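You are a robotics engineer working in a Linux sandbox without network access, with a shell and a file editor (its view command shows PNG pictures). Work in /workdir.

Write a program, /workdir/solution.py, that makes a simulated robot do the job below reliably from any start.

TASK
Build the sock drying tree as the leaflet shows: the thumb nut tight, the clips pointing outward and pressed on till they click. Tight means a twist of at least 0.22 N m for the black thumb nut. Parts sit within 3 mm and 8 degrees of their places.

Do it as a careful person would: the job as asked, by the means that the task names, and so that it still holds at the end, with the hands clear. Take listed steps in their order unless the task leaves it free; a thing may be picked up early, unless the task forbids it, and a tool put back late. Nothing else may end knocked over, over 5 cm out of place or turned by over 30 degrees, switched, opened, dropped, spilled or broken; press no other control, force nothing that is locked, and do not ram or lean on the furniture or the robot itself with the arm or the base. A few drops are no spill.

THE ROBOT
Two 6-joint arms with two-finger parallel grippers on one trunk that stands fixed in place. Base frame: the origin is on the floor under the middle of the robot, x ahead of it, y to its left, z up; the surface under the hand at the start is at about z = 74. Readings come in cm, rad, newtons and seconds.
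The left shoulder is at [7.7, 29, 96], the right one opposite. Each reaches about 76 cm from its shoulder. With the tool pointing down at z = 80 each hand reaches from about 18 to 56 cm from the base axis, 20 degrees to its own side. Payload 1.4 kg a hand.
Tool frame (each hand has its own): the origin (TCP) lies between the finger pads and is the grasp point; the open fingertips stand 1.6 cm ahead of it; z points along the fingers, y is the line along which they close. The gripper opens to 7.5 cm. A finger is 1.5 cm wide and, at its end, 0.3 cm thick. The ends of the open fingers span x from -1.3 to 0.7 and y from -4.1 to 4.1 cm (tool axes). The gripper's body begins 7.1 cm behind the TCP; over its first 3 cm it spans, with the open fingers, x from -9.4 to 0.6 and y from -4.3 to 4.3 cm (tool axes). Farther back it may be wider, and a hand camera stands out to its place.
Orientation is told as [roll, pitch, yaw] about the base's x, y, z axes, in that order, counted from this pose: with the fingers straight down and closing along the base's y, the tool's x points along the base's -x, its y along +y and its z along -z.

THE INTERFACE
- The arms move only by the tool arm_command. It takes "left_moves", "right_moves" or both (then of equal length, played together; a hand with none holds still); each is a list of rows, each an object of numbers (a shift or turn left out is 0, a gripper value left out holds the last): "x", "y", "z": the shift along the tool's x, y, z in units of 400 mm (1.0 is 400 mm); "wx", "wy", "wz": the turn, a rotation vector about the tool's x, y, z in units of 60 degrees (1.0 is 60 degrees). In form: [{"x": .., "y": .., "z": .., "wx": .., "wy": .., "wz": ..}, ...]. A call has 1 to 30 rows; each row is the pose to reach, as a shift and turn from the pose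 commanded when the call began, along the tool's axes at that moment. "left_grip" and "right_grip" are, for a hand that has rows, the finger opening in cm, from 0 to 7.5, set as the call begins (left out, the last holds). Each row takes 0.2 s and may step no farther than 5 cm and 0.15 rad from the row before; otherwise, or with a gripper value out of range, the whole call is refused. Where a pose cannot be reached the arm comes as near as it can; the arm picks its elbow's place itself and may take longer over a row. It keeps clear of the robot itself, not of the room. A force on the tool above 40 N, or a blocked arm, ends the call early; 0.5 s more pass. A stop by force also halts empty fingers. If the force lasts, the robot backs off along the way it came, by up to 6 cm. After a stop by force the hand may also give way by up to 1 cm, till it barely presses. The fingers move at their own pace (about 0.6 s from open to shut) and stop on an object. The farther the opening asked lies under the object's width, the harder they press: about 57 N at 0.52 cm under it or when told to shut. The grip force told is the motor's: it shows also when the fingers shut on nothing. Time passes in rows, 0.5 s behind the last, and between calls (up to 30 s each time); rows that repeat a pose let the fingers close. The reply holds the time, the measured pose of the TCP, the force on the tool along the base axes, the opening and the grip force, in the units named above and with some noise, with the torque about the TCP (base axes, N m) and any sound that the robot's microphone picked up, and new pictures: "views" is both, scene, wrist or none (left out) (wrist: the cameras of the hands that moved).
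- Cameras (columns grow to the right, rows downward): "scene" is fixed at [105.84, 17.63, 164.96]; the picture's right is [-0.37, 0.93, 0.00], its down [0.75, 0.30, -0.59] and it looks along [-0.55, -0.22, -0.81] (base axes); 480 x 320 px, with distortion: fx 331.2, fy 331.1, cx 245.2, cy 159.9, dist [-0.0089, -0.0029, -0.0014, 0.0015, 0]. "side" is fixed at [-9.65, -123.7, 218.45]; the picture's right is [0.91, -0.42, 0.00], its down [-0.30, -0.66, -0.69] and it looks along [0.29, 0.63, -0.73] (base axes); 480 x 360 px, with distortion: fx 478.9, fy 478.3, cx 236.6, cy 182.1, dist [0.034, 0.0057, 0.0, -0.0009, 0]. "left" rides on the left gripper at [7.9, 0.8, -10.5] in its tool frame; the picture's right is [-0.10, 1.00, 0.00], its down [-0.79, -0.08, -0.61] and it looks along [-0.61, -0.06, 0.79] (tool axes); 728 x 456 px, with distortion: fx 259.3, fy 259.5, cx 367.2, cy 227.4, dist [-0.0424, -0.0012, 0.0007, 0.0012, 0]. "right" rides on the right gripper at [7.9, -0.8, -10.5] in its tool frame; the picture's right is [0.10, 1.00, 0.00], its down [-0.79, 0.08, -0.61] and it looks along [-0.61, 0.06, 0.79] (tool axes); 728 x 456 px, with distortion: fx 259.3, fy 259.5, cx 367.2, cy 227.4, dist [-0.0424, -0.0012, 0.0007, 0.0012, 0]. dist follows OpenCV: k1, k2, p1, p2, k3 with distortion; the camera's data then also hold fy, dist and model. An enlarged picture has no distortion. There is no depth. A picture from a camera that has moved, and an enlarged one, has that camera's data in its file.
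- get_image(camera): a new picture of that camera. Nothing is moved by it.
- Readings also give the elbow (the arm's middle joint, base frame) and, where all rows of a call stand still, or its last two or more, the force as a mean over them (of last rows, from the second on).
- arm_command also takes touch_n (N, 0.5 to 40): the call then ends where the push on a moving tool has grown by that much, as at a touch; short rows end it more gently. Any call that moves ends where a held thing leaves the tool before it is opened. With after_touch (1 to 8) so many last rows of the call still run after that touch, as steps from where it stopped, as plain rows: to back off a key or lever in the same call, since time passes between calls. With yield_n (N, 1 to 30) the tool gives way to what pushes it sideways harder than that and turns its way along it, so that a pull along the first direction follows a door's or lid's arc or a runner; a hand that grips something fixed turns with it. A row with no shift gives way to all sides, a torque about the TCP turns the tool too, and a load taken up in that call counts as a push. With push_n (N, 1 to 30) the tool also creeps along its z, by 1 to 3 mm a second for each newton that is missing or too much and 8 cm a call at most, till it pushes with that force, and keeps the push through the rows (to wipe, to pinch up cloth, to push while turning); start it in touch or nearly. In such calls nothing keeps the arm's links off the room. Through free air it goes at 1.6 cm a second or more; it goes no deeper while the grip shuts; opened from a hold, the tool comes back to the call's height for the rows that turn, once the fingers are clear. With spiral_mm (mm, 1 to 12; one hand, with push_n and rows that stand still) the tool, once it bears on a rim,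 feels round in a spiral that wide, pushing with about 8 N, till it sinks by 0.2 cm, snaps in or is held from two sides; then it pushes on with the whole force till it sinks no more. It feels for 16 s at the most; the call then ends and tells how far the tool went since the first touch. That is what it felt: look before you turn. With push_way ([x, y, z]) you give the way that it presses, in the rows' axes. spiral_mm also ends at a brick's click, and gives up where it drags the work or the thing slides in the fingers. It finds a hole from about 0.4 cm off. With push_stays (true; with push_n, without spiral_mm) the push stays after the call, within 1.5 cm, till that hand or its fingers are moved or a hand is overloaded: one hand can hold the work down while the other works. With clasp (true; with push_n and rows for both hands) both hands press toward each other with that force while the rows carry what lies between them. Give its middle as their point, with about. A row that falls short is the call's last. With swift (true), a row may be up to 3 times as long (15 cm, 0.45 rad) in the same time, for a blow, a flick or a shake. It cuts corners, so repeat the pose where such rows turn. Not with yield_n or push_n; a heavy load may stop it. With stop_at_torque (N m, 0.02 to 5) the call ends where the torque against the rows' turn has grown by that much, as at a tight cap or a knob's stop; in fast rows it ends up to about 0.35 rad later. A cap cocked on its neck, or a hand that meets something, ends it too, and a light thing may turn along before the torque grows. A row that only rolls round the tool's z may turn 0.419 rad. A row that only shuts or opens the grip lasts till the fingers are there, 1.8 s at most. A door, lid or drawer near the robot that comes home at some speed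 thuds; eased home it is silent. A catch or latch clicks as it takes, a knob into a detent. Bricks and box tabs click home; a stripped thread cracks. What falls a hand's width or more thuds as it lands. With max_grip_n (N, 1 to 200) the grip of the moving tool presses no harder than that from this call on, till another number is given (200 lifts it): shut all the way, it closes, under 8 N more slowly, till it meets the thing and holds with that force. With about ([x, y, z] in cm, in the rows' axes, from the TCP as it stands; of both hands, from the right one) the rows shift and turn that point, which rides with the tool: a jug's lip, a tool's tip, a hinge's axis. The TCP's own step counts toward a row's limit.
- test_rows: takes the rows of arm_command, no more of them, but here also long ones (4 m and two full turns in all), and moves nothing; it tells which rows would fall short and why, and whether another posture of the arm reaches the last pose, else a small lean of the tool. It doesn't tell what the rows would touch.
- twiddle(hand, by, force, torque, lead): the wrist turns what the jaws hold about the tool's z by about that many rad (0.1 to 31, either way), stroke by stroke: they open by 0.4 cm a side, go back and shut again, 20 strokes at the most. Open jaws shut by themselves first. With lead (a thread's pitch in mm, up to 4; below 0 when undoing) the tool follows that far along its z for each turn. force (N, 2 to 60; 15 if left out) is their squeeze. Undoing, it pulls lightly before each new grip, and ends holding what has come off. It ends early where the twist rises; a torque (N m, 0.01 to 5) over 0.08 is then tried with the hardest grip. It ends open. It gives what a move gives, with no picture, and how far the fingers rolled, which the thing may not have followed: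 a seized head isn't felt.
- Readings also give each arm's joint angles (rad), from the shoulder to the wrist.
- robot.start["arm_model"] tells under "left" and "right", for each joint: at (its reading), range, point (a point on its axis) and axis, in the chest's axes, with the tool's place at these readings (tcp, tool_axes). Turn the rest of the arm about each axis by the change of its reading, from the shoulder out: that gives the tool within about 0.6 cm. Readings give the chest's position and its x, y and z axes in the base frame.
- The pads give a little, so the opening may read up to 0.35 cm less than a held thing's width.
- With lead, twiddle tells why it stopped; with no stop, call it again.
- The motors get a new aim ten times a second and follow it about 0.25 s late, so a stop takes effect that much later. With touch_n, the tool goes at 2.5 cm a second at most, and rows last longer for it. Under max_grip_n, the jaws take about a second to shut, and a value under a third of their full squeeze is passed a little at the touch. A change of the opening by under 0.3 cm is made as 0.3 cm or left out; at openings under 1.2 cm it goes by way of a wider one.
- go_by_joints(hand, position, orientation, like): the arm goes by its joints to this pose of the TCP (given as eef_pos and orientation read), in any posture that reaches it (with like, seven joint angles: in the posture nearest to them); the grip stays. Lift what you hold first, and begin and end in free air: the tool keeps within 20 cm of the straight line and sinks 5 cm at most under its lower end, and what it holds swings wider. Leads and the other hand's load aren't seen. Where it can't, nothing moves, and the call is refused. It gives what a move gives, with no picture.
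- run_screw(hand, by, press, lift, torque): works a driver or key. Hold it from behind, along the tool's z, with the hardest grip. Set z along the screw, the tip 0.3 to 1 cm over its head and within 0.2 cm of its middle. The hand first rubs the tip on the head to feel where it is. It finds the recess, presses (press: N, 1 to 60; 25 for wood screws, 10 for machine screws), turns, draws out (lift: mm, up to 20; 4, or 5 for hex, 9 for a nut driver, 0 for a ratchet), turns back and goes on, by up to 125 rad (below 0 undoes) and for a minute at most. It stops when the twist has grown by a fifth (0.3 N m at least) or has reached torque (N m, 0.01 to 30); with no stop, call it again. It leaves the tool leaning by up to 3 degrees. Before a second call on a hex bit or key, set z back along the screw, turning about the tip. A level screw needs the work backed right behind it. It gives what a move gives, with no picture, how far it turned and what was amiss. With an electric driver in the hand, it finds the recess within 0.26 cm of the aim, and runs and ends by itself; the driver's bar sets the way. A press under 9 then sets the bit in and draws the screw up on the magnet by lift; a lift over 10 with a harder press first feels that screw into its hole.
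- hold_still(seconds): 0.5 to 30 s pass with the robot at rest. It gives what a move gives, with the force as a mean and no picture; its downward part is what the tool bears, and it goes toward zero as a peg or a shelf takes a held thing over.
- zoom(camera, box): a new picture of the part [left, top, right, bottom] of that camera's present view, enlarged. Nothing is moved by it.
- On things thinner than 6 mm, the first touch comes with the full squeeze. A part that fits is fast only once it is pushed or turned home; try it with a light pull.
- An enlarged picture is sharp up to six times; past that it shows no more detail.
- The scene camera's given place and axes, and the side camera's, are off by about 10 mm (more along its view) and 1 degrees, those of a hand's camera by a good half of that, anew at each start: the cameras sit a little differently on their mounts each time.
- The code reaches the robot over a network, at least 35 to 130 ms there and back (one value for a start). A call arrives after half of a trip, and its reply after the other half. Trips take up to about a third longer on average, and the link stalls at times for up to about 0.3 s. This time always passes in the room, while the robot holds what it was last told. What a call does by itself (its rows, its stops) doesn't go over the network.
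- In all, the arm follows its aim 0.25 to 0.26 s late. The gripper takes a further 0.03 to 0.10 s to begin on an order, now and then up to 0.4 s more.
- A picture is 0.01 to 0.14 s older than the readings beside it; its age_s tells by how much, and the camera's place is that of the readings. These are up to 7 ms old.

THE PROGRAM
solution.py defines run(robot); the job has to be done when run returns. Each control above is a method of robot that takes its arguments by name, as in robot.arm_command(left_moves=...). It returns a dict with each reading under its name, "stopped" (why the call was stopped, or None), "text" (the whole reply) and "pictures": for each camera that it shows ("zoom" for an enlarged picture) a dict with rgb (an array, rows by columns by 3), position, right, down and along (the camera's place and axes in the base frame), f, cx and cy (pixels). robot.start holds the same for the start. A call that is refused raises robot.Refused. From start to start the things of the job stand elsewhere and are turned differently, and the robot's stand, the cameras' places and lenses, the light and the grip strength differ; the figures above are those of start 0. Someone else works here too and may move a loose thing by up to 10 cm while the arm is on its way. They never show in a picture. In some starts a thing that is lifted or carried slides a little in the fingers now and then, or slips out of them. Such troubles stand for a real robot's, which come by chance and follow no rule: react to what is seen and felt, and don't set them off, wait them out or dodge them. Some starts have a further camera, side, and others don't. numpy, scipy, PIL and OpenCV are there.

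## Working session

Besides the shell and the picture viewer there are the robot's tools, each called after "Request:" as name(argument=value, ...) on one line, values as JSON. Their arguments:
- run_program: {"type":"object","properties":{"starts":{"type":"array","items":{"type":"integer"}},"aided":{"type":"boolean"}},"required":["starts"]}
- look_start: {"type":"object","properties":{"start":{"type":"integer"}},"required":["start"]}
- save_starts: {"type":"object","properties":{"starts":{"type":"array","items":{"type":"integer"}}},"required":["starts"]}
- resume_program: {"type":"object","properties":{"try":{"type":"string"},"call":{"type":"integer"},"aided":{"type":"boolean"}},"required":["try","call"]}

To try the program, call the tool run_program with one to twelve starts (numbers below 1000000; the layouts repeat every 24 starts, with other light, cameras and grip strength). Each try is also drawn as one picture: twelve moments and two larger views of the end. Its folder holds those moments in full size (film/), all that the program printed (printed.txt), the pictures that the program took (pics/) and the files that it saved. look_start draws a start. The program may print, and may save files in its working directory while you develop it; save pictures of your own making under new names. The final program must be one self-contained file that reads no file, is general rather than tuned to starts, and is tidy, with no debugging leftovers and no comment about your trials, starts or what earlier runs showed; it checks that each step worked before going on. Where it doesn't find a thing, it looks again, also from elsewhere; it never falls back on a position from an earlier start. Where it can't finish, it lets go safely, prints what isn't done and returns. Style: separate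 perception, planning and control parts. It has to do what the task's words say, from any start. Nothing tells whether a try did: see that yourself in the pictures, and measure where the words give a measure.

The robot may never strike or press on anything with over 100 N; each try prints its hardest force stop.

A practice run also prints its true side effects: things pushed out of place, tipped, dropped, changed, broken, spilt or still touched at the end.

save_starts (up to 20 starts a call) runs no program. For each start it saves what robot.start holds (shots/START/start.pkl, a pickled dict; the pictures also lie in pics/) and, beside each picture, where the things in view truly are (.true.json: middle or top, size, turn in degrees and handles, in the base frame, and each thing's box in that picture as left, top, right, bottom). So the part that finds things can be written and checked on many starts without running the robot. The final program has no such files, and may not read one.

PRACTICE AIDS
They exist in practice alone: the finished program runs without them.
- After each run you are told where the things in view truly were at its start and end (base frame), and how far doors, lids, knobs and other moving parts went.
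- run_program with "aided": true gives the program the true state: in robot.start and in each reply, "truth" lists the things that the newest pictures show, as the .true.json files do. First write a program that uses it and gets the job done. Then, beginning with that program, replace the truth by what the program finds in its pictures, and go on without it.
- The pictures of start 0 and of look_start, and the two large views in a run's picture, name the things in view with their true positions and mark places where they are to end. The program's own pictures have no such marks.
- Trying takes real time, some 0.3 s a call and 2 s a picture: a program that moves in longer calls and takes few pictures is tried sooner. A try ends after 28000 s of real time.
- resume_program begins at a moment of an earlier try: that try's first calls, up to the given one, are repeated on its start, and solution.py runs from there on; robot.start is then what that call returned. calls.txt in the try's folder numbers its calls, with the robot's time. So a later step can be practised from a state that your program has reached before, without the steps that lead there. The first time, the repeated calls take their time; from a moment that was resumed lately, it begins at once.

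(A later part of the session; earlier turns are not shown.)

View /workdir/runs/028_start23/film.png

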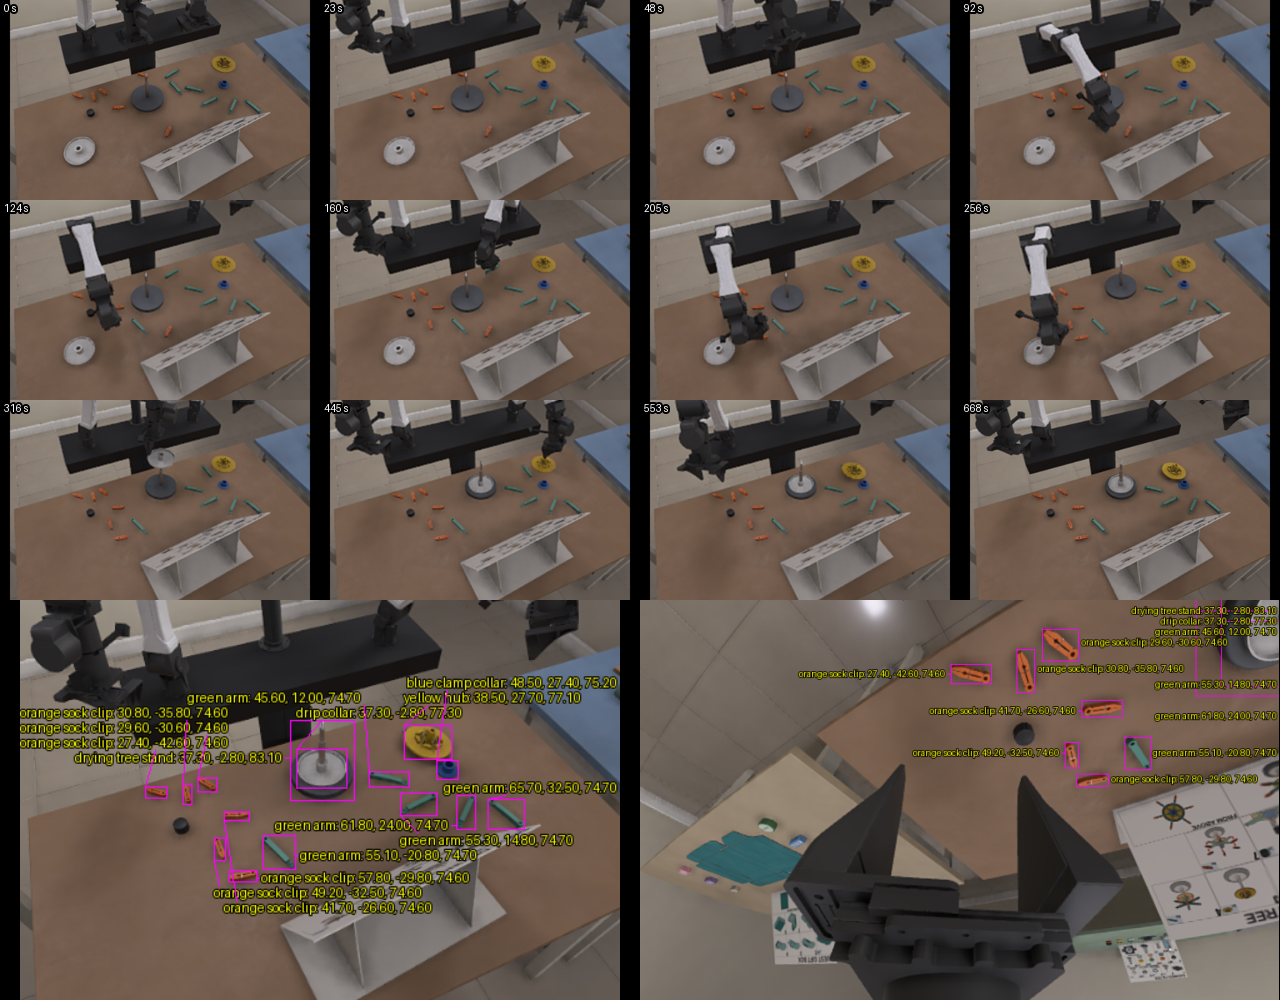

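```bash
cd /workdir && wc -l src/*.py && cat src/a_geom.py src/b_shape.py src/c_parts.py
```

```text
   118 src/a_geom.py
   120 src/b_shape.py
   182 src/c_parts.py
   109 src/d_robot.py
   348 src/e_vision.py
   169 src/f_world.py
   197 src/g_eyes.py
   372 src/h_plan.py
   167 src/i_hand.py
   524 src/j_job.py
  2306 total
"""Builds the sock drying tree: drip collar, hub, six arms, clamp collar, thumb nut, six clips.

Lengths are in cm, angles in rad, poses are 4 x 4 matrices in the base frame.
"""
import itertools
import math
from dataclasses import dataclass
from functools import cached_property, lru_cache, partial

import cv2
import numpy as np
from scipy.ndimage import gaussian_filter1d, uniform_filter1d
from scipy.sparse.csgraph import dijkstra
from scipy.spatial import ConvexHull
from scipy.spatial.transform import Rotation

# ======================================================================================
# Geometry
# ======================================================================================

DEG = math.pi / 180
UP = np.array([0.0, 0.0, 1.0])
TABLE = 74.0
FINGERS_DOWN = np.diag([-1.0, 1.0, -1.0, 1.0])


def pose(position=(0, 0, 0), turn=(0, 0, 0)):
    """A pose from a position and a rotation vector."""
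    T = np.eye(4)
    T[:3, :3] = cv2.Rodrigues(np.array(turn, float))[0]
    T[:3, 3] = position
    return T


def upright(position, yaw=0.0):
    return pose(position, (0, 0, yaw))


def tool_pose(position, yaw=0.0, pitch=0.0, roll=0.0):
    """The fingers point down, and with a positive pitch also along the heading `yaw`."""
    return upright(position, yaw) @ pose(turn=(roll, 0, 0)) @ pose(turn=(0, -pitch, 0)) @ FINGERS_DOWN


def inverse(T):
    out = np.eye(4)
    out[:3, :3] = T[:3, :3].T
    out[:3, 3] = -T[:3, :3].T @ T[:3, 3]
    return out


def apply(T, points):
    return np.asarray(points, float) @ T[:3, :3].T + T[:3, 3]


def shifted(T, shift):
    out = T.copy()
    out[..., :3, 3] += shift
    return out


def turn_of(T):
    return Rotation.from_matrix(T[:3, :3]).as_rotvec()


def between(A, B):
    """Shift and turn, along the parent's axes, that lead from pose A to pose B."""
    return np.r_[B[:3, 3] - A[:3, 3], turn_of(B[:3, :3] @ A[:3, :3].T)]


def nudged(T, step):
    """The pose after a shift and a turn about its own origin, along the parent's axes."""
    out = pose(T[:3, 3] + step[:3], step[3:])
    out[:3, :3] = out[:3, :3] @ T[:3, :3]
    return out


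def turned_about(T, point, turn):
    """The pose after a turn, along the parent's axes, about a point given in its own frame."""
    out = nudged(T, np.r_[0, 0, 0, turn])
    return shifted(out, apply(T, point) - apply(out, point))


def lever(arm):
    """Maps the shift and turn of a rigid body at one point to those at a point so far away."""
    return np.block([[np.eye(3), np.cross(np.eye(3), arm).T], [np.zeros((3, 3)), np.eye(3)]])


def spread_of(T, shifts, turns):
    """Covariance of a pose whose standard deviations are given along the axes of T."""
    axes = np.kron(np.eye(2), T[:3, :3])
    return axes @ np.diag(np.r_[shifts, turns] ** 2) @ axes.T


def yaw_of(T):
    return math.atan2(T[1, 0] - T[0, 1], T[0, 0] + T[1, 1])


def tilt_of(T):
    return math.acos(min(1.0, max(-1.0, T[2, 2])))


def wrap(angle, period=2 * math.pi):
    return (angle + period / 2) % period - period / 2


def heading(angle):
    return np.array([math.cos(angle), math.sin(angle), 0.0])


def norm(v):
    return float(np.linalg.norm(v))


def apart(a, b):
    """Level distance of two points."""
    return math.hypot(a[0] - b[0], a[1] - b[1])


class Shape:
    """The edges that a camera sees of a thing, and the solids that hide what is behind them."""

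    def __init__(self, colour, spacing, coloured_up_to=math.inf, roughness=0.04):
        self.colour, self.spacing, self.coloured_up_to, self.roughness = colour, spacing, coloured_up_to, roughness
        self.points, self.tangents = np.zeros((0, 3)), np.zeros((0, 3))
        self.flanks = np.zeros((0, 4))      # x, y, z, radius: where round faces show an outline
        self.rims = []                      # share of the points, half height of the straight face, rounding
        self.cylinders = []                 # x, y, radius, bottom, top
        self.hulls = []                     # face equations of convex solids
        self.corners = []                   # corner points of every solid

    def _add(self, points, tangents):
        self.points = np.vstack([self.points, points])
        self.tangents = np.vstack([self.tangents, tangents])

    def _shares(self, length, least=1):
        count = max(least, round(length / self.spacing))
        return (np.arange(count) + 0.5) / count

    def line(self, a, b):
        span = np.subtract(b, a)
        shares = self._shares(norm(span))
        self._add(np.array(a) + shares[:, None] * span, np.tile(span / norm(span), (len(shares), 1)))

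    def path(self, corners, closed=False):
        for k in range(0 if closed else 1, len(corners)):
            self.line(corners[k - 1], corners[k])

    def ring(self, radius, z, at=(0, 0), gap=0.0):
        """A level circle, left open by `gap` to both sides of the x axis."""
        angle = gap + 2 * (math.pi - gap) * self._shares(2 * (math.pi - gap) * radius, 10)
        c, s, zero = np.cos(angle), np.sin(angle), np.zeros_like(angle)
        self._add(np.c_[at[0] + radius * c, at[1] + radius * s, z + zero], np.c_[-s, c, zero])

    def cylinder(self, radius, z0, z1, at=(0, 0)):
        self.cylinders.append((*at, radius, z0, z1))
        self.corners.append(np.array([radius * heading(k * 10 * DEG) + (*at, z) for k in range(36) for z in (z0, z1)]))

    def rod(self, radius, z0, z1, at=(0, 0)):
        """A cylinder whose flanks count as edges."""
        self.flanks = np.vstack([self.flanks, [(*at, z0 + s * (z1 - z0), radius) for s in self._shares(z1 - z0)]])
        self.cylinder(radius, z0, z1, at)

    def rounded_disc(self, radius, z0, z1, rounding):
        """A disc that shows no edge but its outline."""
        first = len(self.points)
        self.ring(radius, (z0 + z1) / 2)
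        self.rims.append((slice(first, len(self.points)), (z1 - z0) / 2 - rounding, rounding))
        self.rod(radius, z0 + rounding, z1 - rounding)
        self.cylinder(radius - 0.35 * rounding, z0 + 0.28 * rounding, z1 - 0.28 * rounding)

    def hull(self, corners):
        self.hulls.append(np.unique(ConvexHull(corners).equations.round(6), axis=0))
        self.corners.append(np.array(corners, float))

    def prism(self, outline, z0, z1):
        self.hull([(x, y, z) for x, y, *_ in outline for z in (z0, z1)])

    @cached_property
    def bounds(self):
        """Middle and radius of a ball round the shape."""
        corners = np.vstack(self.corners)
        middle = (corners.min(0) + corners.max(0)) / 2
        return middle, np.linalg.norm(corners - middle, axis=1).max()

    def edges(self, eye):
        """Points and tangents of all edges and outlines for a camera at `eye`."""
        points = self.points.copy()
        for share, half, rounding in self.rims:
            outward, sight = np.cross(self.tangents[share], UP), eye - points[share]
            slope = np.arctan2(-(sight * outward).sum(1), sight[:, 2])[:, None]
            points[share] += rounding * (np.cos(slope) - 1) * outward + (half * np.sign(slope) + rounding * np.sin(slope)) * UP
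        x, y, z, radius = self.flanks.T
        towards = np.arctan2(eye[1] - y, eye[0] - x)
        spread = np.arccos(np.minimum(radius / (np.hypot(eye[0] - x, eye[1] - y) + 1e-9), 1))
        outlines = [np.c_[x + radius * np.cos(a), y + radius * np.sin(a), z] for a in (towards + spread, towards - spread)]
        return np.vstack([points, *outlines]), np.vstack([self.tangents, np.tile(UP, (2 * len(x), 1))])

    def hides(self, eye, targets, grow):
        """Which of the targets lie in or behind the solids, these grown by a margin."""
        rays = targets - eye
        rays = np.where(np.abs(rays) < 1e-9, 1e-9, rays)
        hidden = np.zeros(len(rays), bool)
        for x, y, radius, z0, z1 in self.cylinders:
            offset = eye[:2] - (x, y)
            a, b = (rays[:, :2] ** 2).sum(1), rays[:, :2] @ offset
            square = b * b - a * (offset @ offset - (radius + grow) ** 2)
            root = np.sqrt(np.maximum(square, 0))
            t0, t1 = (z0 - grow - eye[2]) / rays[:, 2], (z1 + grow - eye[2]) / rays[:, 2]
            enter = np.maximum((-b - root) / a, np.minimum(t0, t1))
            leave = np.minimum((-b + root) / a, np.maximum(t0, t1))
            hidden |= (square > 0) & (enter < leave) & (leave > 0) & (enter < 1)
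        for faces in self.hulls:
            rate = rays @ faces[:, :3].T
            t = -(faces[:, :3] @ eye + faces[:, 3] - grow) / np.where(rate == 0, 1e-12, rate)
            enter, leave = np.where(rate < 0, t, -np.inf).max(1), np.where(rate >= 0, t, np.inf).min(1)
            hidden |= (enter < leave) & (leave > 0) & (enter < 1)
        return hidden


def hexagon(across_flats, z):
    return [across_flats / math.sqrt(3) * heading((30 + 60 * k) * DEG) + z * UP for k in range(6)]


def block(place, z0, z1, radius=0.0, half_length=0.0, half_width=0.0):
    """An obstacle: a rectangle with rounded corners, drawn out along the z axis of its place."""
    return np.r_[inverse(place @ pose((0, 0, (z0 + z1) / 2)))[:3].ravel(), half_length, half_width, radius, (z1 - z0) / 2]


def distances(points, blocks):
    """Signed distance of each point from each block."""
    blocks = np.asarray(blocks, np.float32)
    points = np.concatenate([points, np.ones_like(points[..., :1])], -1).astype(np.float32)
    x, y, z = (np.abs(points @ blocks[:, k:k + 4].T) for k in (0, 4, 8))
    x, y, z = x - blocks[:, 12], y - blocks[:, 13], z - blocks[:, 15]
    flat = np.sqrt(np.maximum(x, 0) ** 2 + np.maximum(y, 0) ** 2) + np.minimum(np.maximum(x, y), 0) - blocks[:, 14]
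    return np.sqrt(np.maximum(flat, 0) ** 2 + np.maximum(z, 0) ** 2) + np.minimum(np.maximum(flat, z), 0)


# ======================================================================================
# The parts of the kit. Each has its origin at the foot of its bore, with z up.
# ======================================================================================

BASE_TOP, POST_TOP, HEX_TOP, STUD_TOP = 1.8, 12.0, 16.0, 18.2       # on the stand
DISC_TOP, PIN_RADIUS, PIN_TOP, SLEEVE_TOP = 0.6, 1.9, 1.89, 4.2     # on the hub
ARM_HEIGHT, PEG_AT, LEDGE_TOP, PEG_TOP = 1.4, 8.51, 0.436, 1.378    # on an arm
CLAMP_FOOT, CLAMP_TOP = DISC_TOP + ARM_HEIGHT, 2.4                  # on the hub, on itself
THREAD, PITCH = 0.56, 0.1                                           # how far the nut is screwed, in all and in a turn
LEAFLET_WIDTH, LEAFLET_HEIGHT, LEAFLET_LEAN = 42.0, 32.0, 27 * DEG


def stand_shape():
    shape = Shape("grey", 0.3, coloured_up_to=BASE_TOP - 0.01)
    shape.rounded_disc(8.0, 0, BASE_TOP, 0.3)
    shape.spacing = 0.2
    shape.rod(0.785, BASE_TOP, POST_TOP)
    shape.ring(0.785, BASE_TOP + 0.03)
    shape.ring(0.785, POST_TOP)
    shape.cylinder(0.55, POST_TOP, HEX_TOP)
    shape.rod(0.29, HEX_TOP + 0.1, STUD_TOP - 0.15)
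    shape.ring(0.18, STUD_TOP)
    return shape


def drip_shape():
    shape = Shape("white", 0.3)
    section = ((6.15, 1.22), (5.885, 1.22), (5.88, 0.0), (5.59, 0.42))
    for radius, z in section:
        shape.ring(radius, z)
    for k in range(20):
        shape.hull([r * heading(a * 18 * DEG) + z * UP for a in (k, k + 1) for r, z in section])
    shape.cylinder(5.88, 0, 0.42)
    shape.spacing = 0.2
    shape.rod(1.49, 0.42, 3.0)
    for radius, z in ((1.49, 3.0), (0.835, 3.0), (1.49, 0.42)):
        shape.ring(radius, z)
    return shape


def hub_shape():
    shape = Shape("yellow", 0.3)
    shape.ring(6.6, 0.49)
    shape.ring(6.6, 0.05)
    shape.rod(6.6, 0.05, 0.49)
    shape.cylinder(6.3, 0, DISC_TOP)
    shape.rod(1.0, DISC_TOP, SLEEVE_TOP - 0.11)
    shape.ring(1.0, SLEEVE_TOP - 0.11)
    shape.path(hexagon(1.05, SLEEVE_TOP), closed=True)
    wedge = ((2.785, -0.805, 0), (3.607, -1.293, 0), (3.607, 1.293, 0), (2.785, 0.805, 0))
    for k in range(6):
        outline = apply(upright((0, 0, 0), (30 + 60 * k) * DEG), wedge)
        shape.path(outline + 1.56 * UP, closed=True)
        shape.path(outline + DISC_TOP * UP, closed=True)
        shape.prism(outline, DISC_TOP, 1.56)
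        pin = PIN_RADIUS * heading(60 * k * DEG)[:2]
        shape.ring(0.2, PIN_TOP, pin)
        shape.cylinder(0.2, DISC_TOP, PIN_TOP, pin)
    return shape


def arm_shape():
    shape = Shape("green", 0.12)
    half, end = 0.58, 9.29
    top = ((0.5, 1.35), (3.0, 1.357), (4.4, 1.331), (5.8, 1.202), (7.58, 1.047))
    shape.ring(0.71, 1.343, gap=0.95)
    shape.ring(0.71, 0, gap=0.95)
    shape.ring(0.338, 1.31)
    shape.rod(0.71, 0, 1.31)
    step = (top[-1], (top[-1][0], LEDGE_TOP), (end, LEDGE_TOP), (end, 0))
    for y in (half, -half):
        shape.path([(x, y, z) for x, z in top + step[1:] + ((0.5, 0),)])
    for x, z in step:
        shape.line((x, half, z), (x, -half, z))
    for near, far in zip(top, top[1:]):
        shape.hull([(x, y, share * z) for y in (half, -half) for x, z in (near, far) for share in (0, 1)])
    shape.prism([(x, y) for x in (7.5, end) for y in (half, -half)], 0, LEDGE_TOP)
    shape.rod(0.25, LEDGE_TOP, PEG_TOP - 0.08, (PEG_AT, 0))
    shape.ring(0.168, PEG_TOP, (PEG_AT, 0))
    return shape


def clamp_shape():
    shape = Shape("blue", 0.15)
    shape.rod(2.8, 0, 0.39)
    shape.rod(1.5, 0.39, 2.4)
    for radius, z in ((2.8, 0), (2.8, 0.39), (1.5, 0.39), (1.5, 2.4), (1.047, 2.4)):
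        shape.ring(radius, z)
    return shape


def nut_shape():
    shape = Shape("dark", 0.1, roughness=0.1)
    shape.ring(1.6, 2.38)
    shape.ring(1.58, 0.05)
    shape.rod(1.665, 0.26, 2.08)
    shape.cylinder(1.58, 0.05, 2.38)
    return shape


def clip_shape():
    shape = Shape("orange", 0.08)
    top = 1.157
    shape.ring(0.665, 1.14, gap=0.9)
    shape.ring(0.665, 0, gap=0.9)
    shape.ring(0.294, 1.11)
    shape.rod(0.665, 0, 1.11)
    side = [(0.45, 0.594), (3.64, 0.70), (5.03, 0.30)]
    outline = side + [(x, -y) for x, y in reversed(side)]
    for z in (0, top):
        shape.path([(x, y, z) for x, y in outline])
    for x, y in outline[1:-1]:
        shape.line((x, y, 0), (x, y, top))
    shape.prism(outline, 0, top - 0.01)
    shape.path([(2.2, 0.1, top), (0.674, 0.1, top), (0.674, -0.1, top), (2.2, -0.1, top)])
    for sign in (1, -1):
        shape.path([(2.89, sign * 0.1, top), (3.125, sign * 0.335, top), (3.4, sign * 0.06, top)])
    return shape


@dataclass(eq=False)
class Kind:
    name: str
    shape: Shape
    count: int
    period: float           # the turn after which it looks the same; 0 for a round part
    length: float           # seen from above
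    middle: tuple           # of its coloured body
    solids: tuple           # for keeping clear: x from, x to, radius, top

    def blocks(self, place):
        return [block(place @ pose(((x0 + x1) / 2, 0, 0)), 0, top, radius, (x1 - x0) / 2) for x0, x1, radius, top in self.solids]

    def lookalikes(self, place):
        """The place, and those turned from it at which the part has the same outline but other detail."""
        return [place @ upright((0, 0, 0), turn * DEG) for turn in ((0, -12, 12, -24, 24) if 0 < self.period < 3 else (0,))]

    @cached_property
    def probes(self):
        """A few points, spread evenly over its edges."""
        points = self.shape.points
        chosen, gap = [0], np.linalg.norm(points - points[0], axis=1)
        while gap.max() > 0.7 and len(chosen) < 60:
            chosen.append(gap.argmax())
            gap = np.minimum(gap, np.linalg.norm(points - points[chosen[-1]], axis=1))
        return points[chosen]


STAND = Kind("stand", stand_shape(), 1, 0, 16.0, (0, 0, 1.2),
             ((0, 0, 8, BASE_TOP), (0, 0, 0.8, POST_TOP), (0, 0, 0.58, HEX_TOP), (0, 0, 0.3, STUD_TOP)))
DRIP = Kind("drip collar", drip_shape(), 1, 0, 12.3, (0, 0, 0.7), ((0, 0, 6.15, 1.22), (0, 0, 1.5, 3.0)))
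HUB = Kind("hub", hub_shape(), 1, 60 * DEG, 13.2, (0, 0, 0.4),
           ((0, 0, 6.6, DISC_TOP), (0, 0, 3.85, 1.56), (0, 0, 2.2, PIN_TOP), (0, 0, 1.0, SLEEVE_TOP)))
ARM = Kind("arm", arm_shape(), 6, 360 * DEG, 10.0, (4.1, 0, 0.7), ((0, 8.7, 0.65, ARM_HEIGHT),))
CLAMP = Kind("clamp collar", clamp_shape(), 1, 0, 5.6, (0, 0, 0.6), ((0, 0, 2.8, 0.4), (0, 0, 1.5, 2.4)))
NUT = Kind("thumb nut", nut_shape(), 1, 0, 3.3, (0, 0, 1.2), ((0, 0, 1.7, 2.4),))
CLIP = Kind("clip", clip_shape(), 6, 360 * DEG, 5.7, (2.1, 0, 0.6), ((0, 4.4, 0.68, 1.2),))
KINDS = (STAND, DRIP, HUB, ARM, CLAMP, NUT, CLIP)


def turned_places(height, count):
    return [upright(height * UP, 2 * math.pi * k / count) for k in range(count)]


# For each part: what it goes on, its possible places there, and the heights above such a place at which its bore meets something
MOUNTS = {
    DRIP: (STAND, turned_places(BASE_TOP, 24), [top - BASE_TOP for top in (STUD_TOP, HEX_TOP, POST_TOP)]),
    HUB: (STAND, turned_places(POST_TOP, 6), [STUD_TOP - POST_TOP, HEX_TOP - POST_TOP]),
    ARM: (HUB, [place @ pose((PIN_RADIUS, 0, 0)) for place in turned_places(DISC_TOP, 6)], [PIN_TOP - DISC_TOP]),
    CLAMP: (HUB, turned_places(CLAMP_FOOT, 24), [STUD_TOP - POST_TOP - CLAMP_FOOT, SLEEVE_TOP - CLAMP_FOOT]),
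    NUT: (CLAMP, turned_places(CLAMP_TOP, 24), [STUD_TOP - POST_TOP - CLAMP_FOOT - CLAMP_TOP]),
    CLIP: (ARM, [pose((PEG_AT, 0, LEDGE_TOP))], [PEG_TOP - LEDGE_TOP]),
}


def leaflet_blocks(foot):
    """The board and its easel, from the middle of its lower edge, with x pointing behind it."""
    board = foot @ pose(turn=(0, LEAFLET_LEAN, 0)) @ pose((5, 0, 0))
    return [block(board, 0, LEAFLET_HEIGHT + 1, 0, 5.3, LEAFLET_WIDTH / 2 + 1),
            block(foot @ pose((11, 0, 0)), 0, 8, 0, 7, LEAFLET_WIDTH / 2 + 1)]
```

```bash
cd /workdir && cat src/j_job.py
```

```text
# ======================================================================================
# The job
# ======================================================================================

class Job:
    PARKED = (35, 22, 100, 0, 10)                                                   # bearing, radius, height, yaw, pitch
    SURVEY = ((-25, 20, 98, 30, 0), (-25, 34, 98, 60, 10), (-22, 42, 105, 5, 28), (20, 34, 98, -60, 10),
              (0, 34, 98, 30, 10), (0, 34, 98, 60, 10), (20, 41, 102, 30, 20))
    SITE = np.array([35.6, 3.0, TABLE])                                             # where the hands reach all of the tree
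    NUDGED = ((0.7, 0.7, 0), np.array([0, 0, 8]) * DEG)
    SHOVED = ((4, 4, 0), np.array([0, 0, 20]) * DEG)
    DRIFT = ((0.04, 0.04, 0.03), np.array([0.1, 0.1, 0.5]) * DEG)
    LOOSELY_SET = ((0.08, 0.08, 0.08), np.array([1, 1, 3]) * DEG)
    ASKEW = ((0.3, 0.3, 0.3), np.array([5, 5, 8]) * DEG)
    STAND_LIFT, STAND_PULL = 13.0, 3.5
    NUT_TOUCH, NUT_TORQUE = 0.11, 0.35                                              # N m beyond the arm's own friction
    MOST_TROUBLES = 25

    def __init__(self, robot):
        start = robot.start
        self.world = World({name: inverse(Hand.read_tool(start, name)) @ camera_pose(start["pictures"][name]) for name in SIDES})
        self.hands = [Hand(robot, self.world, name) for name in SIDES]
        self.eyes, self.planner = Eyes(robot, self.world), Planner(self.world, self.hands)
        self.active = None              # the hand that is not parked
        self.hexagon_known = self.nut_tight = self.troubled = self.tree_lost = False

    # ---- getting about

    @staticmethod
    def station(hand, bearing, radius, height, yaw, pitch):
        """A pose given from the hand's shoulder, with angles in degrees that count outward."""
        position = shoulder(hand.side) * (1, 1, 0) + radius * heading(hand.side * bearing * DEG) + height * UP
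        return tool_pose(position, hand.side * (bearing + yaw) * DEG, pitch * DEG)

    def travel(self, hand, tool, opening=None):
        if self.active not in (None, hand):
            self.park(self.active)
        self.active = hand
        if opening is not None and opening > hand.opening:
            hand.opening = opening
        way = self.planner.route(hand, hand.readings_for(tool))
        if way is None and opening is not None and hand.width < opening - 0.5:
            hand.opening = hand.width
            self.travel(hand, tool)
            hand.grip(opening)
        elif way is None:
            self.planner.setbacks.append((hand.name, tool))
            raise Trouble(f"the {hand.name} hand found no free way")
        else:
            hand.travel(way, opening)

    def park(self, hand):
        self.active = hand
        self.travel(hand, self.station(hand, *self.PARKED))
        self.active = None

    # ---- looking

    def survey(self):
        shots = []
        for hand in self.hands:
            self.park(hand)
        for hand in self.hands:
            mount_known = False
            for station in self.SURVEY:
                self.travel(hand, self.station(hand, *station), OPEN)
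                picture = self.eyes.wide_picture(hand)
                shots.append((hand, hand.q, picture))
                self.eyes.gains[hand.name] = colour_gain([shot[2] for shot in shots if shot[0] is hand])
                mount_known = mount_known or self.measure_mount(hand)
                if mount_known:
                    self.eyes.glance(hand, picture, again=3)
            if not mount_known:
                raise Trouble(f"the {hand.name} hand's fingers did not show")
        self.eyes.map_table(shots)
        self.look_round()
        DEV.world(self)  # dev

    def measure_mount(self, hand):
        """Finds out how the camera sits on the hand, from the fingers at two openings."""
        seen = self.eyes.sight_fingers(hand)
        hand.grip(2.5)
        seen &= self.eyes.sight_fingers(hand)
        hand.grip(OPEN)
        return seen

    def look_round(self):
        """Looks over the table, each time from other places, till all parts of the kit are known."""
        for hand, station in itertools.product(sorted(self.hands, key=lambda each: each is not self.active), self.SURVEY):
            tool = self.station(hand, *(station + self.planner.random.uniform(-1, 1, 5) * (8, 3, 1.5, 15, 5)))
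            if not self.world.complete and self.planner.has_room(hand, tool):
                self.travel(hand, tool, OPEN)
                self.eyes.glance(hand)

    def loose(self, kind):
        if not self.world.loose(kind):
            raise Trouble(f"no {kind.name} is to be seen")
        return self.world.loose(kind)

    def find_tree(self):
        """Looks for the tree round the place where it stood."""
        stand = self.world.mounted(STAND)[0]
        mark = (self.world.mounted(HUB) or [stand])[0]
        for hand, tool in self.planner.lookouts(apply(stand.place, POST_TOP * UP), [self.active or self.hands[0]], (12, 15))[:3]:
            self.travel(hand, tool, OPEN)
            if self.eyes.sight(hand, mark, move=self.SHOVED, mover=stand):
                self.tree_lost = self.hexagon_known = False
                return
        self.tree_lost = False
        raise Trouble("the tree is not to be seen")

    def measure_hexagon(self):
        """Turns the stand's frame so that it has the flats of the hexagon where the hub has those of its bore."""
        stand, yaws, scores = self.world.mounted(STAND)[0], np.arange(60) * DEG, 0
        for hand, tool in self.planner.lookouts(apply(stand.place, (POST_TOP + 2) * UP), [self.active or self.hands[0]])[:3]:
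            self.travel(hand, tool, OPEN)
            if self.eyes.sight(hand, stand, move=self.NUDGED):
                scores = scores + self.eyes.hex_scores(hand, stand, yaws)
        if np.ptp(scores) == 0:
            raise Trouble("the stand's hexagon did not show")
        DEV.log("hexagon", np.argmax(scores), np.round(scores[::3], 1))  # dev
        stand.place = stand.place @ upright((0, 0, 0), yaws[np.argmax(scores)] - yaw_of(stand.place))
        self.hexagon_known = True

    # ---- handling

    def approach(self, pick):
        """Takes the open hand over a loose thing, for a fresh look at it and at what lies round it."""
        hand, thing, grasp, kind = pick.hand, pick.thing, pick.grasp, pick.thing.kind
        DEV.log("grasp", kind.name, hand.name, thing.middle, "cost", pick.cost, "pitch", 180 - tilt_of(grasp.tool) / DEG, "skew", grasp.skew / DEG)  # dev
        self.travel(hand, shifted(thing.place @ grasp.tool, grasp.rise * UP), grasp.opening)
        self.eyes.glance(hand)
        if thing in self.world.things and not self.eyes.sight(hand, thing, move=self.NUDGED):
            self.world.things.remove(thing)
            self.eyes.glance(hand)
        if thing not in self.world.things:
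            raise Trouble(f"the {kind.name} is not where it was seen")
        if not self.planner.still_free(pick):
            raise Trouble(f"the way to the {kind.name} is no longer free")

    def close_on(self, pick):
        hand, thing, grasp, kind = pick.hand, pick.thing, pick.grasp, pick.thing.kind
        goal = thing.place @ grasp.tool
        if apart(hand.tool[:3, 3], goal[:3, 3]) > 0.3 or norm(between(hand.tool, goal)[3:]) > 3 * DEG:
            hand.glide(shifted(goal, grasp.rise * UP))
        hand.glide(shifted(goal, 0.8 * UP))
        hand.settle(goal, (0, 0, PAD), 0.12)
        miss = apply(inverse(goal), hand.tool[:3, 3]) * (1, 0, 1)
        hand.grip(0)
        DEV.log("gripped", hand.width, "of", grasp.width)  # dev
        if not -0.4 < hand.width - grasp.width < 0.3 or hand.width < 0.4 * grasp.width - 0.02:
            hand.grip(min(OPEN, max(grasp.opening, hand.width + self.planner.RELEASE)))
            self.world.doubt(thing, *self.NUDGED)
            raise Trouble(f"the fingers did not close well on the {kind.name}")
        self.world.things.remove(thing)
        place = shifted(inverse(grasp.closed), -miss)
        hand.held = Held(kind, grasp.width, place, place)

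    def take(self, pick):
        self.approach(pick)
        self.close_on(pick)
        pick.hand.glide(self.planner.way_out(pick.hand, pick.grasp.rise), pace=0.8)
        self.check_load(pick.hand)

    def check_load(self, hand):
        if not self.eyes.sight_held(hand):
            raise Trouble(f"the {hand.held.kind.name} doesn't show in the {hand.name} hand")

    def let_go(self, hand, opening, rise, seat=None):
        """Opens the fingers, draws them up, and returns the thing that they held."""
        thing = self.world.add(hand.held.kind, seat.place if seat else hand.load, *(self.LOOSELY_SET if seat else self.ASKEW), seat)
        hand.held = None
        hand.grip(opening)
        hand.glide(self.planner.way_out(hand, rise))
        return thing

    def put_down(self, hand):
        """Lays the held part on the table, if possible where it can be taken for mounting."""
        kind = hand.held.kind
        for _ in range(3):
            grasp, ghost = Grasp.for_laying(hand.held), Thing(kind, hand.load, None)
            picks = [Pick(hand, ghost, grasp, 0)]
            place = self.planner.resting_place(ghost, picks, self.planner.mountings(kind))[1]
            place = self.planner.resting_place(ghost, picks)[1] if place is None else place
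            if place is None:
                break
            DEV.log("put down", kind.name, apply(place, kind.middle), yaw_of(place) / DEG)  # dev
            self.travel(hand, shifted(place @ grasp.tool, grasp.rise * UP))
            self.eyes.glance(hand)
            self.eyes.sight_held(hand)
            goal = place @ Grasp.for_laying(hand.held).tool
            if distances(apply(place, kind.probes), self.planner.obstacles(hand)).min() > 1.5:
                hand.glide(shifted(goal, 0.8 * UP))
                hand.ease(goal, rows=16, force=-1.0 * UP)
                return self.look_after(hand, self.let_go(hand, grasp.opening, grasp.rise))
        raise Trouble(f"there is no room to lay the {kind.name} down")

    def look_after(self, hand, thing):
        """Measures a thing that has just been left on the table."""
        self.world.things.remove(thing)
        thing = self.world.add(thing.kind, upright((*thing.place[:2, 3], TABLE), yaw_of(thing.place)), (0.8, 0.8, 0.01), np.array([0.05, 0.05, 4]) * DEG)
        self.eyes.sight(hand, thing, move=self.NUDGED)

    # ---- the stand

    def set_up_stand(self):
        """One step towards having the stand at its site: clears a part out of its way, or slides it there."""
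        stand, planner = self.loose(STAND)[0], self.planner
        if planner.site is None:
            site = self.SITE * (1, math.copysign(1, self.loose(NUT)[0].middle[1]), 1)
            planner.site = upright(site + (max(0, 7.5 - self.world.table.from_edge(site)), 0, 0))
        if apart(stand.middle, planner.site[:3, 3]) < 1.2:
            planner.site, stand.mounted = None, True
            return
        hindering = [thing for thing in self.world.loose() if thing is not stand and planner.in_the_way(thing)]
        picks = [pick for thing in hindering if (pick := planner.staging(thing, planner.mountings(thing.kind)))]
        if picks:
            pick = min(picks, key=lambda each: each.cost)
            self.take(pick)
            self.put_down(pick.hand)
        else:
            self.slide_stand(stand)

    def slide_stand(self, stand):
        """The stand is too heavy to lift, so the hand takes most of its weight and slides it."""
        pick, goal = self.planner.drag(stand)
        if pick is None:
            self.planner.setbacks.clear()
            raise Trouble("neither hand can slide the stand")
        hand, known = pick.hand, self.world.loose()
        self.approach(pick)
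        if any(self.planner.in_the_path(thing) for thing in self.world.loose() if thing not in known):
            raise Trouble("a part has come into the stand's path")
        self.close_on(pick)
        start, end = hand.tool, goal @ pick.grasp.tool
        hand.glide(start, force=self.STAND_LIFT / 2 * UP)
        for attempt in range(4):
            way = (goal[:3, 3] - hand.load[:3, 3]) * (1, 1, 0)
            DEV.log("slide", hand.load[:3, 3], "tilt", tilt_of(hand.load) / DEG, "way", way, hand.force)  # dev
            if norm(way) < 0.5:
                break
            end = shifted(end, way * (attempt > 0))
            hand.glide(end, pace=0.6, start=start, force=self.STAND_LIFT * UP + self.STAND_PULL * way / norm(way))
            start = end
        level = upright((*hand.load[:2, 3], TABLE), yaw_of(hand.load)) @ pick.grasp.tool
        hand.glide(level, start=level, force=self.STAND_LIFT / 2 * UP)
        hand.glide(level, start=level, learn=0)
        self.look_after(hand, self.let_go(hand, OPEN, pick.grasp.rise))

    # ---- mounting

    def advance(self, kind):
        """Mounts a part of this kind, or else lays one where it can be taken for that."""
        if kind is HUB and not self.hexagon_known:
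            self.measure_hexagon()
        things, mountings = self.loose(kind), self.planner.mountings(kind)
        things = [thing for thing in things if thing.place[2, 3] > TABLE + 1] or things
        pick = self.planner.direct(things, mountings)
        if pick:
            self.take(pick)
            return self.mount(pick.hand)
        picks = [pick for thing in things if (pick := self.planner.staging(thing, mountings))]
        if not picks:
            self.planner.setbacks.clear()
            raise Trouble(f"no hand can bring the {kind.name} to its place")
        pick = min(picks, key=lambda each: each.cost)
        self.take(pick)
        self.put_down(pick.hand)

    @staticmethod
    def over(hand, seat, height):
        """The tool pose that holds the part so high over its seat."""
        return shifted(seat.place, height * seat.place[:3, 2]) @ inverse(hand.held.place)

    def sight_mounted(self, hand, thing, move=None):
        """Measures a part of the tree. All but the stand have play, and may have been shifted in it by a touch."""
        if thing.seat:
            self.world.reseat(thing)
        return self.eyes.sight(hand, thing, move=move, mover=self.world.mounted(STAND)[0])

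    def sight_tree(self, hand, anchor):
        """Measures the tree afresh: the hub, which shows best, and then what the next part goes on."""
        self.world.doubt(self.world.mounted(STAND)[0], *self.DRIFT)
        if anchor.kind in (ARM, CLAMP):
            self.sight_mounted(hand, self.world.mounted(HUB)[0], self.NUDGED)
        if not self.sight_mounted(hand, anchor, self.NUDGED):
            self.tree_lost = True
            raise Trouble(f"the {anchor.kind.name} is not where it was seen")

    def height_over(self, hand, seat):
        """Measures the held part and what it goes on; returns how high it is over its seat."""
        seen = self.sight_mounted(hand, seat.anchor)
        self.check_load(hand)
        DEV.log("offset", seat.miss(hand.load)[:3], seat.miss(hand.load)[3:] / DEG, seen)  # dev
        return seat.miss(hand.load)[2]

    def mount(self, hand):
        kind, world, planner = hand.held.kind, self.world, self.planner
        seat, strain = planner.best_seat(hand, world.free_seats(kind), Grasp.of(hand.held), planner.tree_obstacles(hand, kind))
        if seat is None:
            raise Trouble(f"the {kind.name} can't be mounted as it is held")
        DEV.log("mount", kind.name, hand.name, seat.place[:3, 3], yaw_of(seat.place) / DEG, "strain", strain)  # dev
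        self.travel(hand, planner.viewpoint(hand, self.eyes, self.over(hand, seat, seat.gates[0] + 2), seat.anchor))
        self.sight_tree(hand, seat.anchor)
        self.check_load(hand)
        self.travel(hand, self.over(hand, seat, seat.gates[0] + 1.2))
        for gate in seat.gates:
            (self.hook_on if kind is HUB and gate == seat.gates[-1] else self.pass_gate)(hand, seat, gate)
        self.lower_home(hand, seat)
        if kind is CLIP:
            self.press_till_click(hand, seat)
        self.confirm(hand, self.let_go(hand, hand.held.width + planner.RELEASE, 3.5, seat))
        planner.setbacks.clear()

    def line_up(self, hand, seat, gate, aside):
        """Brings the bore just over what it has to find, and returns the tool pose for that."""
        hand.glide(self.over(hand, seat, gate + 0.8), pace=0.4)
        foot = hand.held.place[:3, 3]
        for _ in range(3):
            hand.settle(shifted(self.over(hand, seat, gate + 0.5), aside), foot, 0.1)
            self.height_over(hand, seat)
            if apart(hand.load[:3, 3] - aside, apply(seat.place, gate * UP)) < 0.25:
                break
        return shifted(self.over(hand, seat, gate + 0.5), aside)

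    def pass_gate(self, hand, seat, gate):
        aside = np.zeros(3)
        for attempt in range(8):
            start = self.line_up(hand, seat, gate, aside)
            hand.ease(shifted(start, -1.4 * UP), start, force=-1.0 * UP)
            excess = self.height_over(hand, seat) - gate
            if excess < -0.45:
                return
            ray = hand.load[:3, 3] - self.eyes.lens(hand).eye
            aside = ray * (1, 1, 0) * np.clip(excess, -0.25, 0.25) / ray[2] + 0.1 * (attempt > 1) * heading(2.4 * attempt)
            DEV.log("stuck", gate, excess, aside)  # dev
        raise Trouble(f"the {hand.held.kind.name} doesn't go on")

    def hook_on(self, hand, seat, gate):
        """The hub's bore is a close fit. Tilted, its low corner reaches past the hexagon and is drawn against it."""
        for turn, twist in zip((0, 120, 240, 180, 300, 60, 0, 120, 240, 180), (0, 0, 0, 0, 3, -3, -3, 3, 6, -6)):
            foot = hand.held.place[:3, 3]
            level = turned_about(self.over(hand, seat, gate), foot, twist * DEG * UP)
            way = heading(math.atan2(level[1, 0], level[0, 0]) + turn * DEG)
            tilted = turned_about(level, foot, 4.5 * DEG * np.cross(UP, way))
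            over, down, across = (shifted(tilted, shift) for shift in (0.5 * way + 0.5 * UP, 0.5 * way, -0.9 * way))
            hand.glide(shifted(level, 0.6 * UP), pace=0.4, learn=0)
            hand.ease(over, rows=16, learn=0)
            hand.ease(down, over, rows=12, force=-1.5 * UP)
            hand.ease(across, down, force=-2.0 * UP)
            hand.ease(shifted(level, -0.2 * way - 0.7 * UP), across, force=-1.5 * UP)
            if self.height_over(hand, seat) < gate - 0.4:
                return
            DEV.log("stuck", gate, turn, twist)  # dev
        self.hexagon_known = False
        raise Trouble("the hub doesn't go on")

    def lower_home(self, hand, seat):
        """Takes a part that is past all gates down to its seat, and turns it straight there."""
        kind = hand.held.kind
        rest = THREAD if kind is NUT else 0
        if seat.miss(hand.load)[2] > 1.5:
            hand.glide(self.over(hand, seat, 0.8), pace=0.3, learn=0)
        for force, skew in ((1.5, 1.5), (3.0, 2.0), (3.0, 3.0), (5.0, 5.0)):
            hand.ease(self.over(hand, seat, rest), force=-force * UP)
            if self.height_over(hand, seat) < rest + 0.25 and (kind not in (ARM, CLIP) or abs(seat.miss(hand.load)[5]) < skew * DEG):
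                return
        raise Trouble(f"the {kind.name} doesn't go all the way down")

    def press_till_click(self, hand, seat):
        home, hand.heard = self.over(hand, seat, 0), ""
        for force in range(6, 33, 2):
            hand.follow([hand.readings_for(home)] * 2, force=-force * UP)
            DEV.log("press", force, hand.force, hand.tool[:3, 3] - home[:3, 3], hand.heard)  # dev
            if "snap" in hand.heard or "click" in hand.heard:
                break
        for share in (0.5, 0.1):
            hand.follow([hand.readings_for(home)] * 2, force=-share * force * UP)
        if not ("snap" in hand.heard or "click" in hand.heard):
            raise Trouble("the clip did not click")

    def confirm(self, hand, thing):
        """Checks, from other sides too if need be, that a part that has just been let go of is on its seat."""
        seat, seen = thing.seat, False
        for _, tool in [(hand, None)] + self.planner.lookouts(apply(seat.place, thing.kind.middle), [hand])[:2]:
            if tool is not None:
                self.travel(hand, tool, OPEN)
            self.sight_mounted(hand, seat.anchor)
            self.world.doubt(thing, *self.LOOSELY_SET)
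            seen = self.eyes.sight(hand, thing, move=self.ASKEW) or seen
            DEV.log("confirm", thing.kind.name, seen, seat.miss(thing.place)[:3] * 10, seat.miss(thing.place)[3:] / DEG)  # dev
            if seen and thing.sits:
                return
        if not seen:
            self.world.things.remove(thing)
        elif thing.kind is not CLIP:
            thing.mounted, thing.seat = False, None
        raise Trouble(f"the {thing.kind.name} doesn't sit right")

    # ---- the nut

    def tighten(self):
        """Screws the nut down, stroke by stroke, till it takes the torque."""
        nut, idle = self.world.mounted(NUT)[0], []
        hand, grasp, sweep = self.planner.stroke(nut)
        DEV.log("stroke", hand.name, sweep)  # dev
        if sweep < 0.5:
            raise Trouble("neither hand can turn the nut")
        self.travel(hand, shifted(upright(nut.place[:3, 3]) @ grasp.tool, grasp.rise * UP), grasp.opening)
        axis = self.sight_nut(hand, nut)
        hand.glide(shifted(axis @ grasp.tool, 0.8 * UP))
        for _ in range(math.ceil(1.6 * THREAD / PITCH * 2 * math.pi / sweep)):
            hand.settle(axis @ grasp.tool, (0, 0, PAD), 0.15)
            hand.grip(0)
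            if abs(hand.width - grasp.width) > 0.45:
                raise Trouble("the fingers did not close well on the nut")
            turned, tight = self.turn_nut(hand, axis, sweep, idle)
            hand.grip(grasp.opening)
            hand.swing(axis, grasp.tool, -turned, 0, learn=0)
            axis = self.sight_nut(hand, nut)
            if tight and nut.seat.miss(nut.place)[2] > 0.3:
                raise Trouble("the nut binds before it is down")
            if tight:
                self.nut_tight = True
                return hand.glide(shifted(hand.tool, grasp.rise * UP))
        raise Trouble("the nut doesn't get tight")

    def sight_nut(self, hand, nut):
        self.world.doubt(nut, (0.05, 0.05, 0.1), np.zeros(3))
        self.eyes.sight(hand, nut, move=self.NUDGED)
        DEV.log("nut", nut.seat.miss(nut.place)[:3])  # dev
        return upright(nut.place[:3, 3])

    def turn_nut(self, hand, axis, sweep, idle):
        """One stroke; returns its angle and whether the nut is tight. `idle` gathers angles and twists of free running."""
        hold, turned, twists = inverse(axis) @ hand.tool, 0.0, [0.0]
        while turned < sweep - 0.05:
            bears = twists[-1] > self.NUT_TOUCH
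            step = min(0.06 if bears or not turned else 0.26, sweep - turned)
            hand.swing(axis, hold, -turned, -turned - step, force=-(6.0 if bears else 1.5) * UP)
            turned += step
            twists.append(hand.torque[2] - np.median([twist for angle, twist in idle if abs(angle - turned) < 0.4] or [0.06]))
            DEV.log("turn", turned, hand.torque[2], twists[-1])  # dev
            if twists[-1] < self.NUT_TOUCH:
                idle.append((turned, hand.torque[2]))
            elif np.mean(twists[-2:]) > self.NUT_TORQUE:
                return turned, True
        return turned, False

    # ---- the whole

    def recover(self):
        """Gets the working hand clear and empty."""
        hand = self.active or self.hands[0]
        if hand.held and hand.held.kind is STAND:
            self.look_after(hand, self.let_go(hand, OPEN, 1.0))
        elif not hand.held and hand.opening < hand.width - 0.1:
            hand.grip(min(OPEN, hand.width + self.planner.RELEASE))
        hand.glide(self.planner.way_out(hand), learn=0)
        if not all(each.aim_known for each in self.hands):
            for each in self.hands:
                each.reset_aim()
        if hand.held:
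            self.put_down(hand)
        self.look_round()
        self.troubled = False

    def next_step(self):
        if self.troubled:
            return self.recover
        if self.world.table is None:
            return self.survey
        if not self.world.mounted(STAND):
            return self.set_up_stand
        if self.tree_lost:
            return self.find_tree
        if self.world.mounted(NUT) and not self.nut_tight:
            return self.tighten
        return next((partial(self.advance, kind) for kind in MOUNTS if len(self.world.mounted(kind)) < kind.count), None)

    def build(self):
        troubles = 0
        while (step := self.next_step()) and troubles < self.MOST_TROUBLES:
            DEV.checkpoint(self)  # dev
            try:
                step()
            except Trouble as trouble:
                print(f"Trying again: {trouble}.")
                DEV.trouble(self, trouble)  # dev
                troubles, self.troubled = troubles + 1, True
                self.planner.setbacks += [(self.active.name, self.active.tool)] if self.active else []
        self.withdraw()
        DEV.world(self)  # dev
        print("\n".join(self.faults()) or "The sock drying tree is built.")

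    def withdraw(self):
        """Leaves both hands empty and clear, as far as that can be done."""
        for hand in sorted(self.hands, key=lambda each: each is not self.active):
            for action in (self.unload, self.park):
                try:
                    action(hand)
                except Trouble as trouble:
                    print(f"While withdrawing: {trouble}.")

    def unload(self, hand):
        """Lets go of a part on whatever is under it."""
        if hand.held:
            hand.glide(shifted(hand.tool, -self.planner.depth_below(hand) * UP), learn=0)
            self.let_go(hand, min(OPEN, hand.width + 1.5), 3.5)

    def faults(self):
        counts = {kind: sum(thing.seat is None or thing.sits for thing in self.world.mounted(kind)) for kind in KINDS}
        found = [f"Not done: {kind.name}, {count} of {kind.count} in place." for kind, count in counts.items() if count < kind.count]
        return found + ["Not done: the thumb nut is not tight."] * (not self.nut_tight)


def run(robot):
    robot = DEV.begin(robot)  # dev
    job = Job(robot)
    DEV.restore(job)  # dev
    with DEV.guard():  # dev
        job.build()  # dev
    return  # dev
    job.build()
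```

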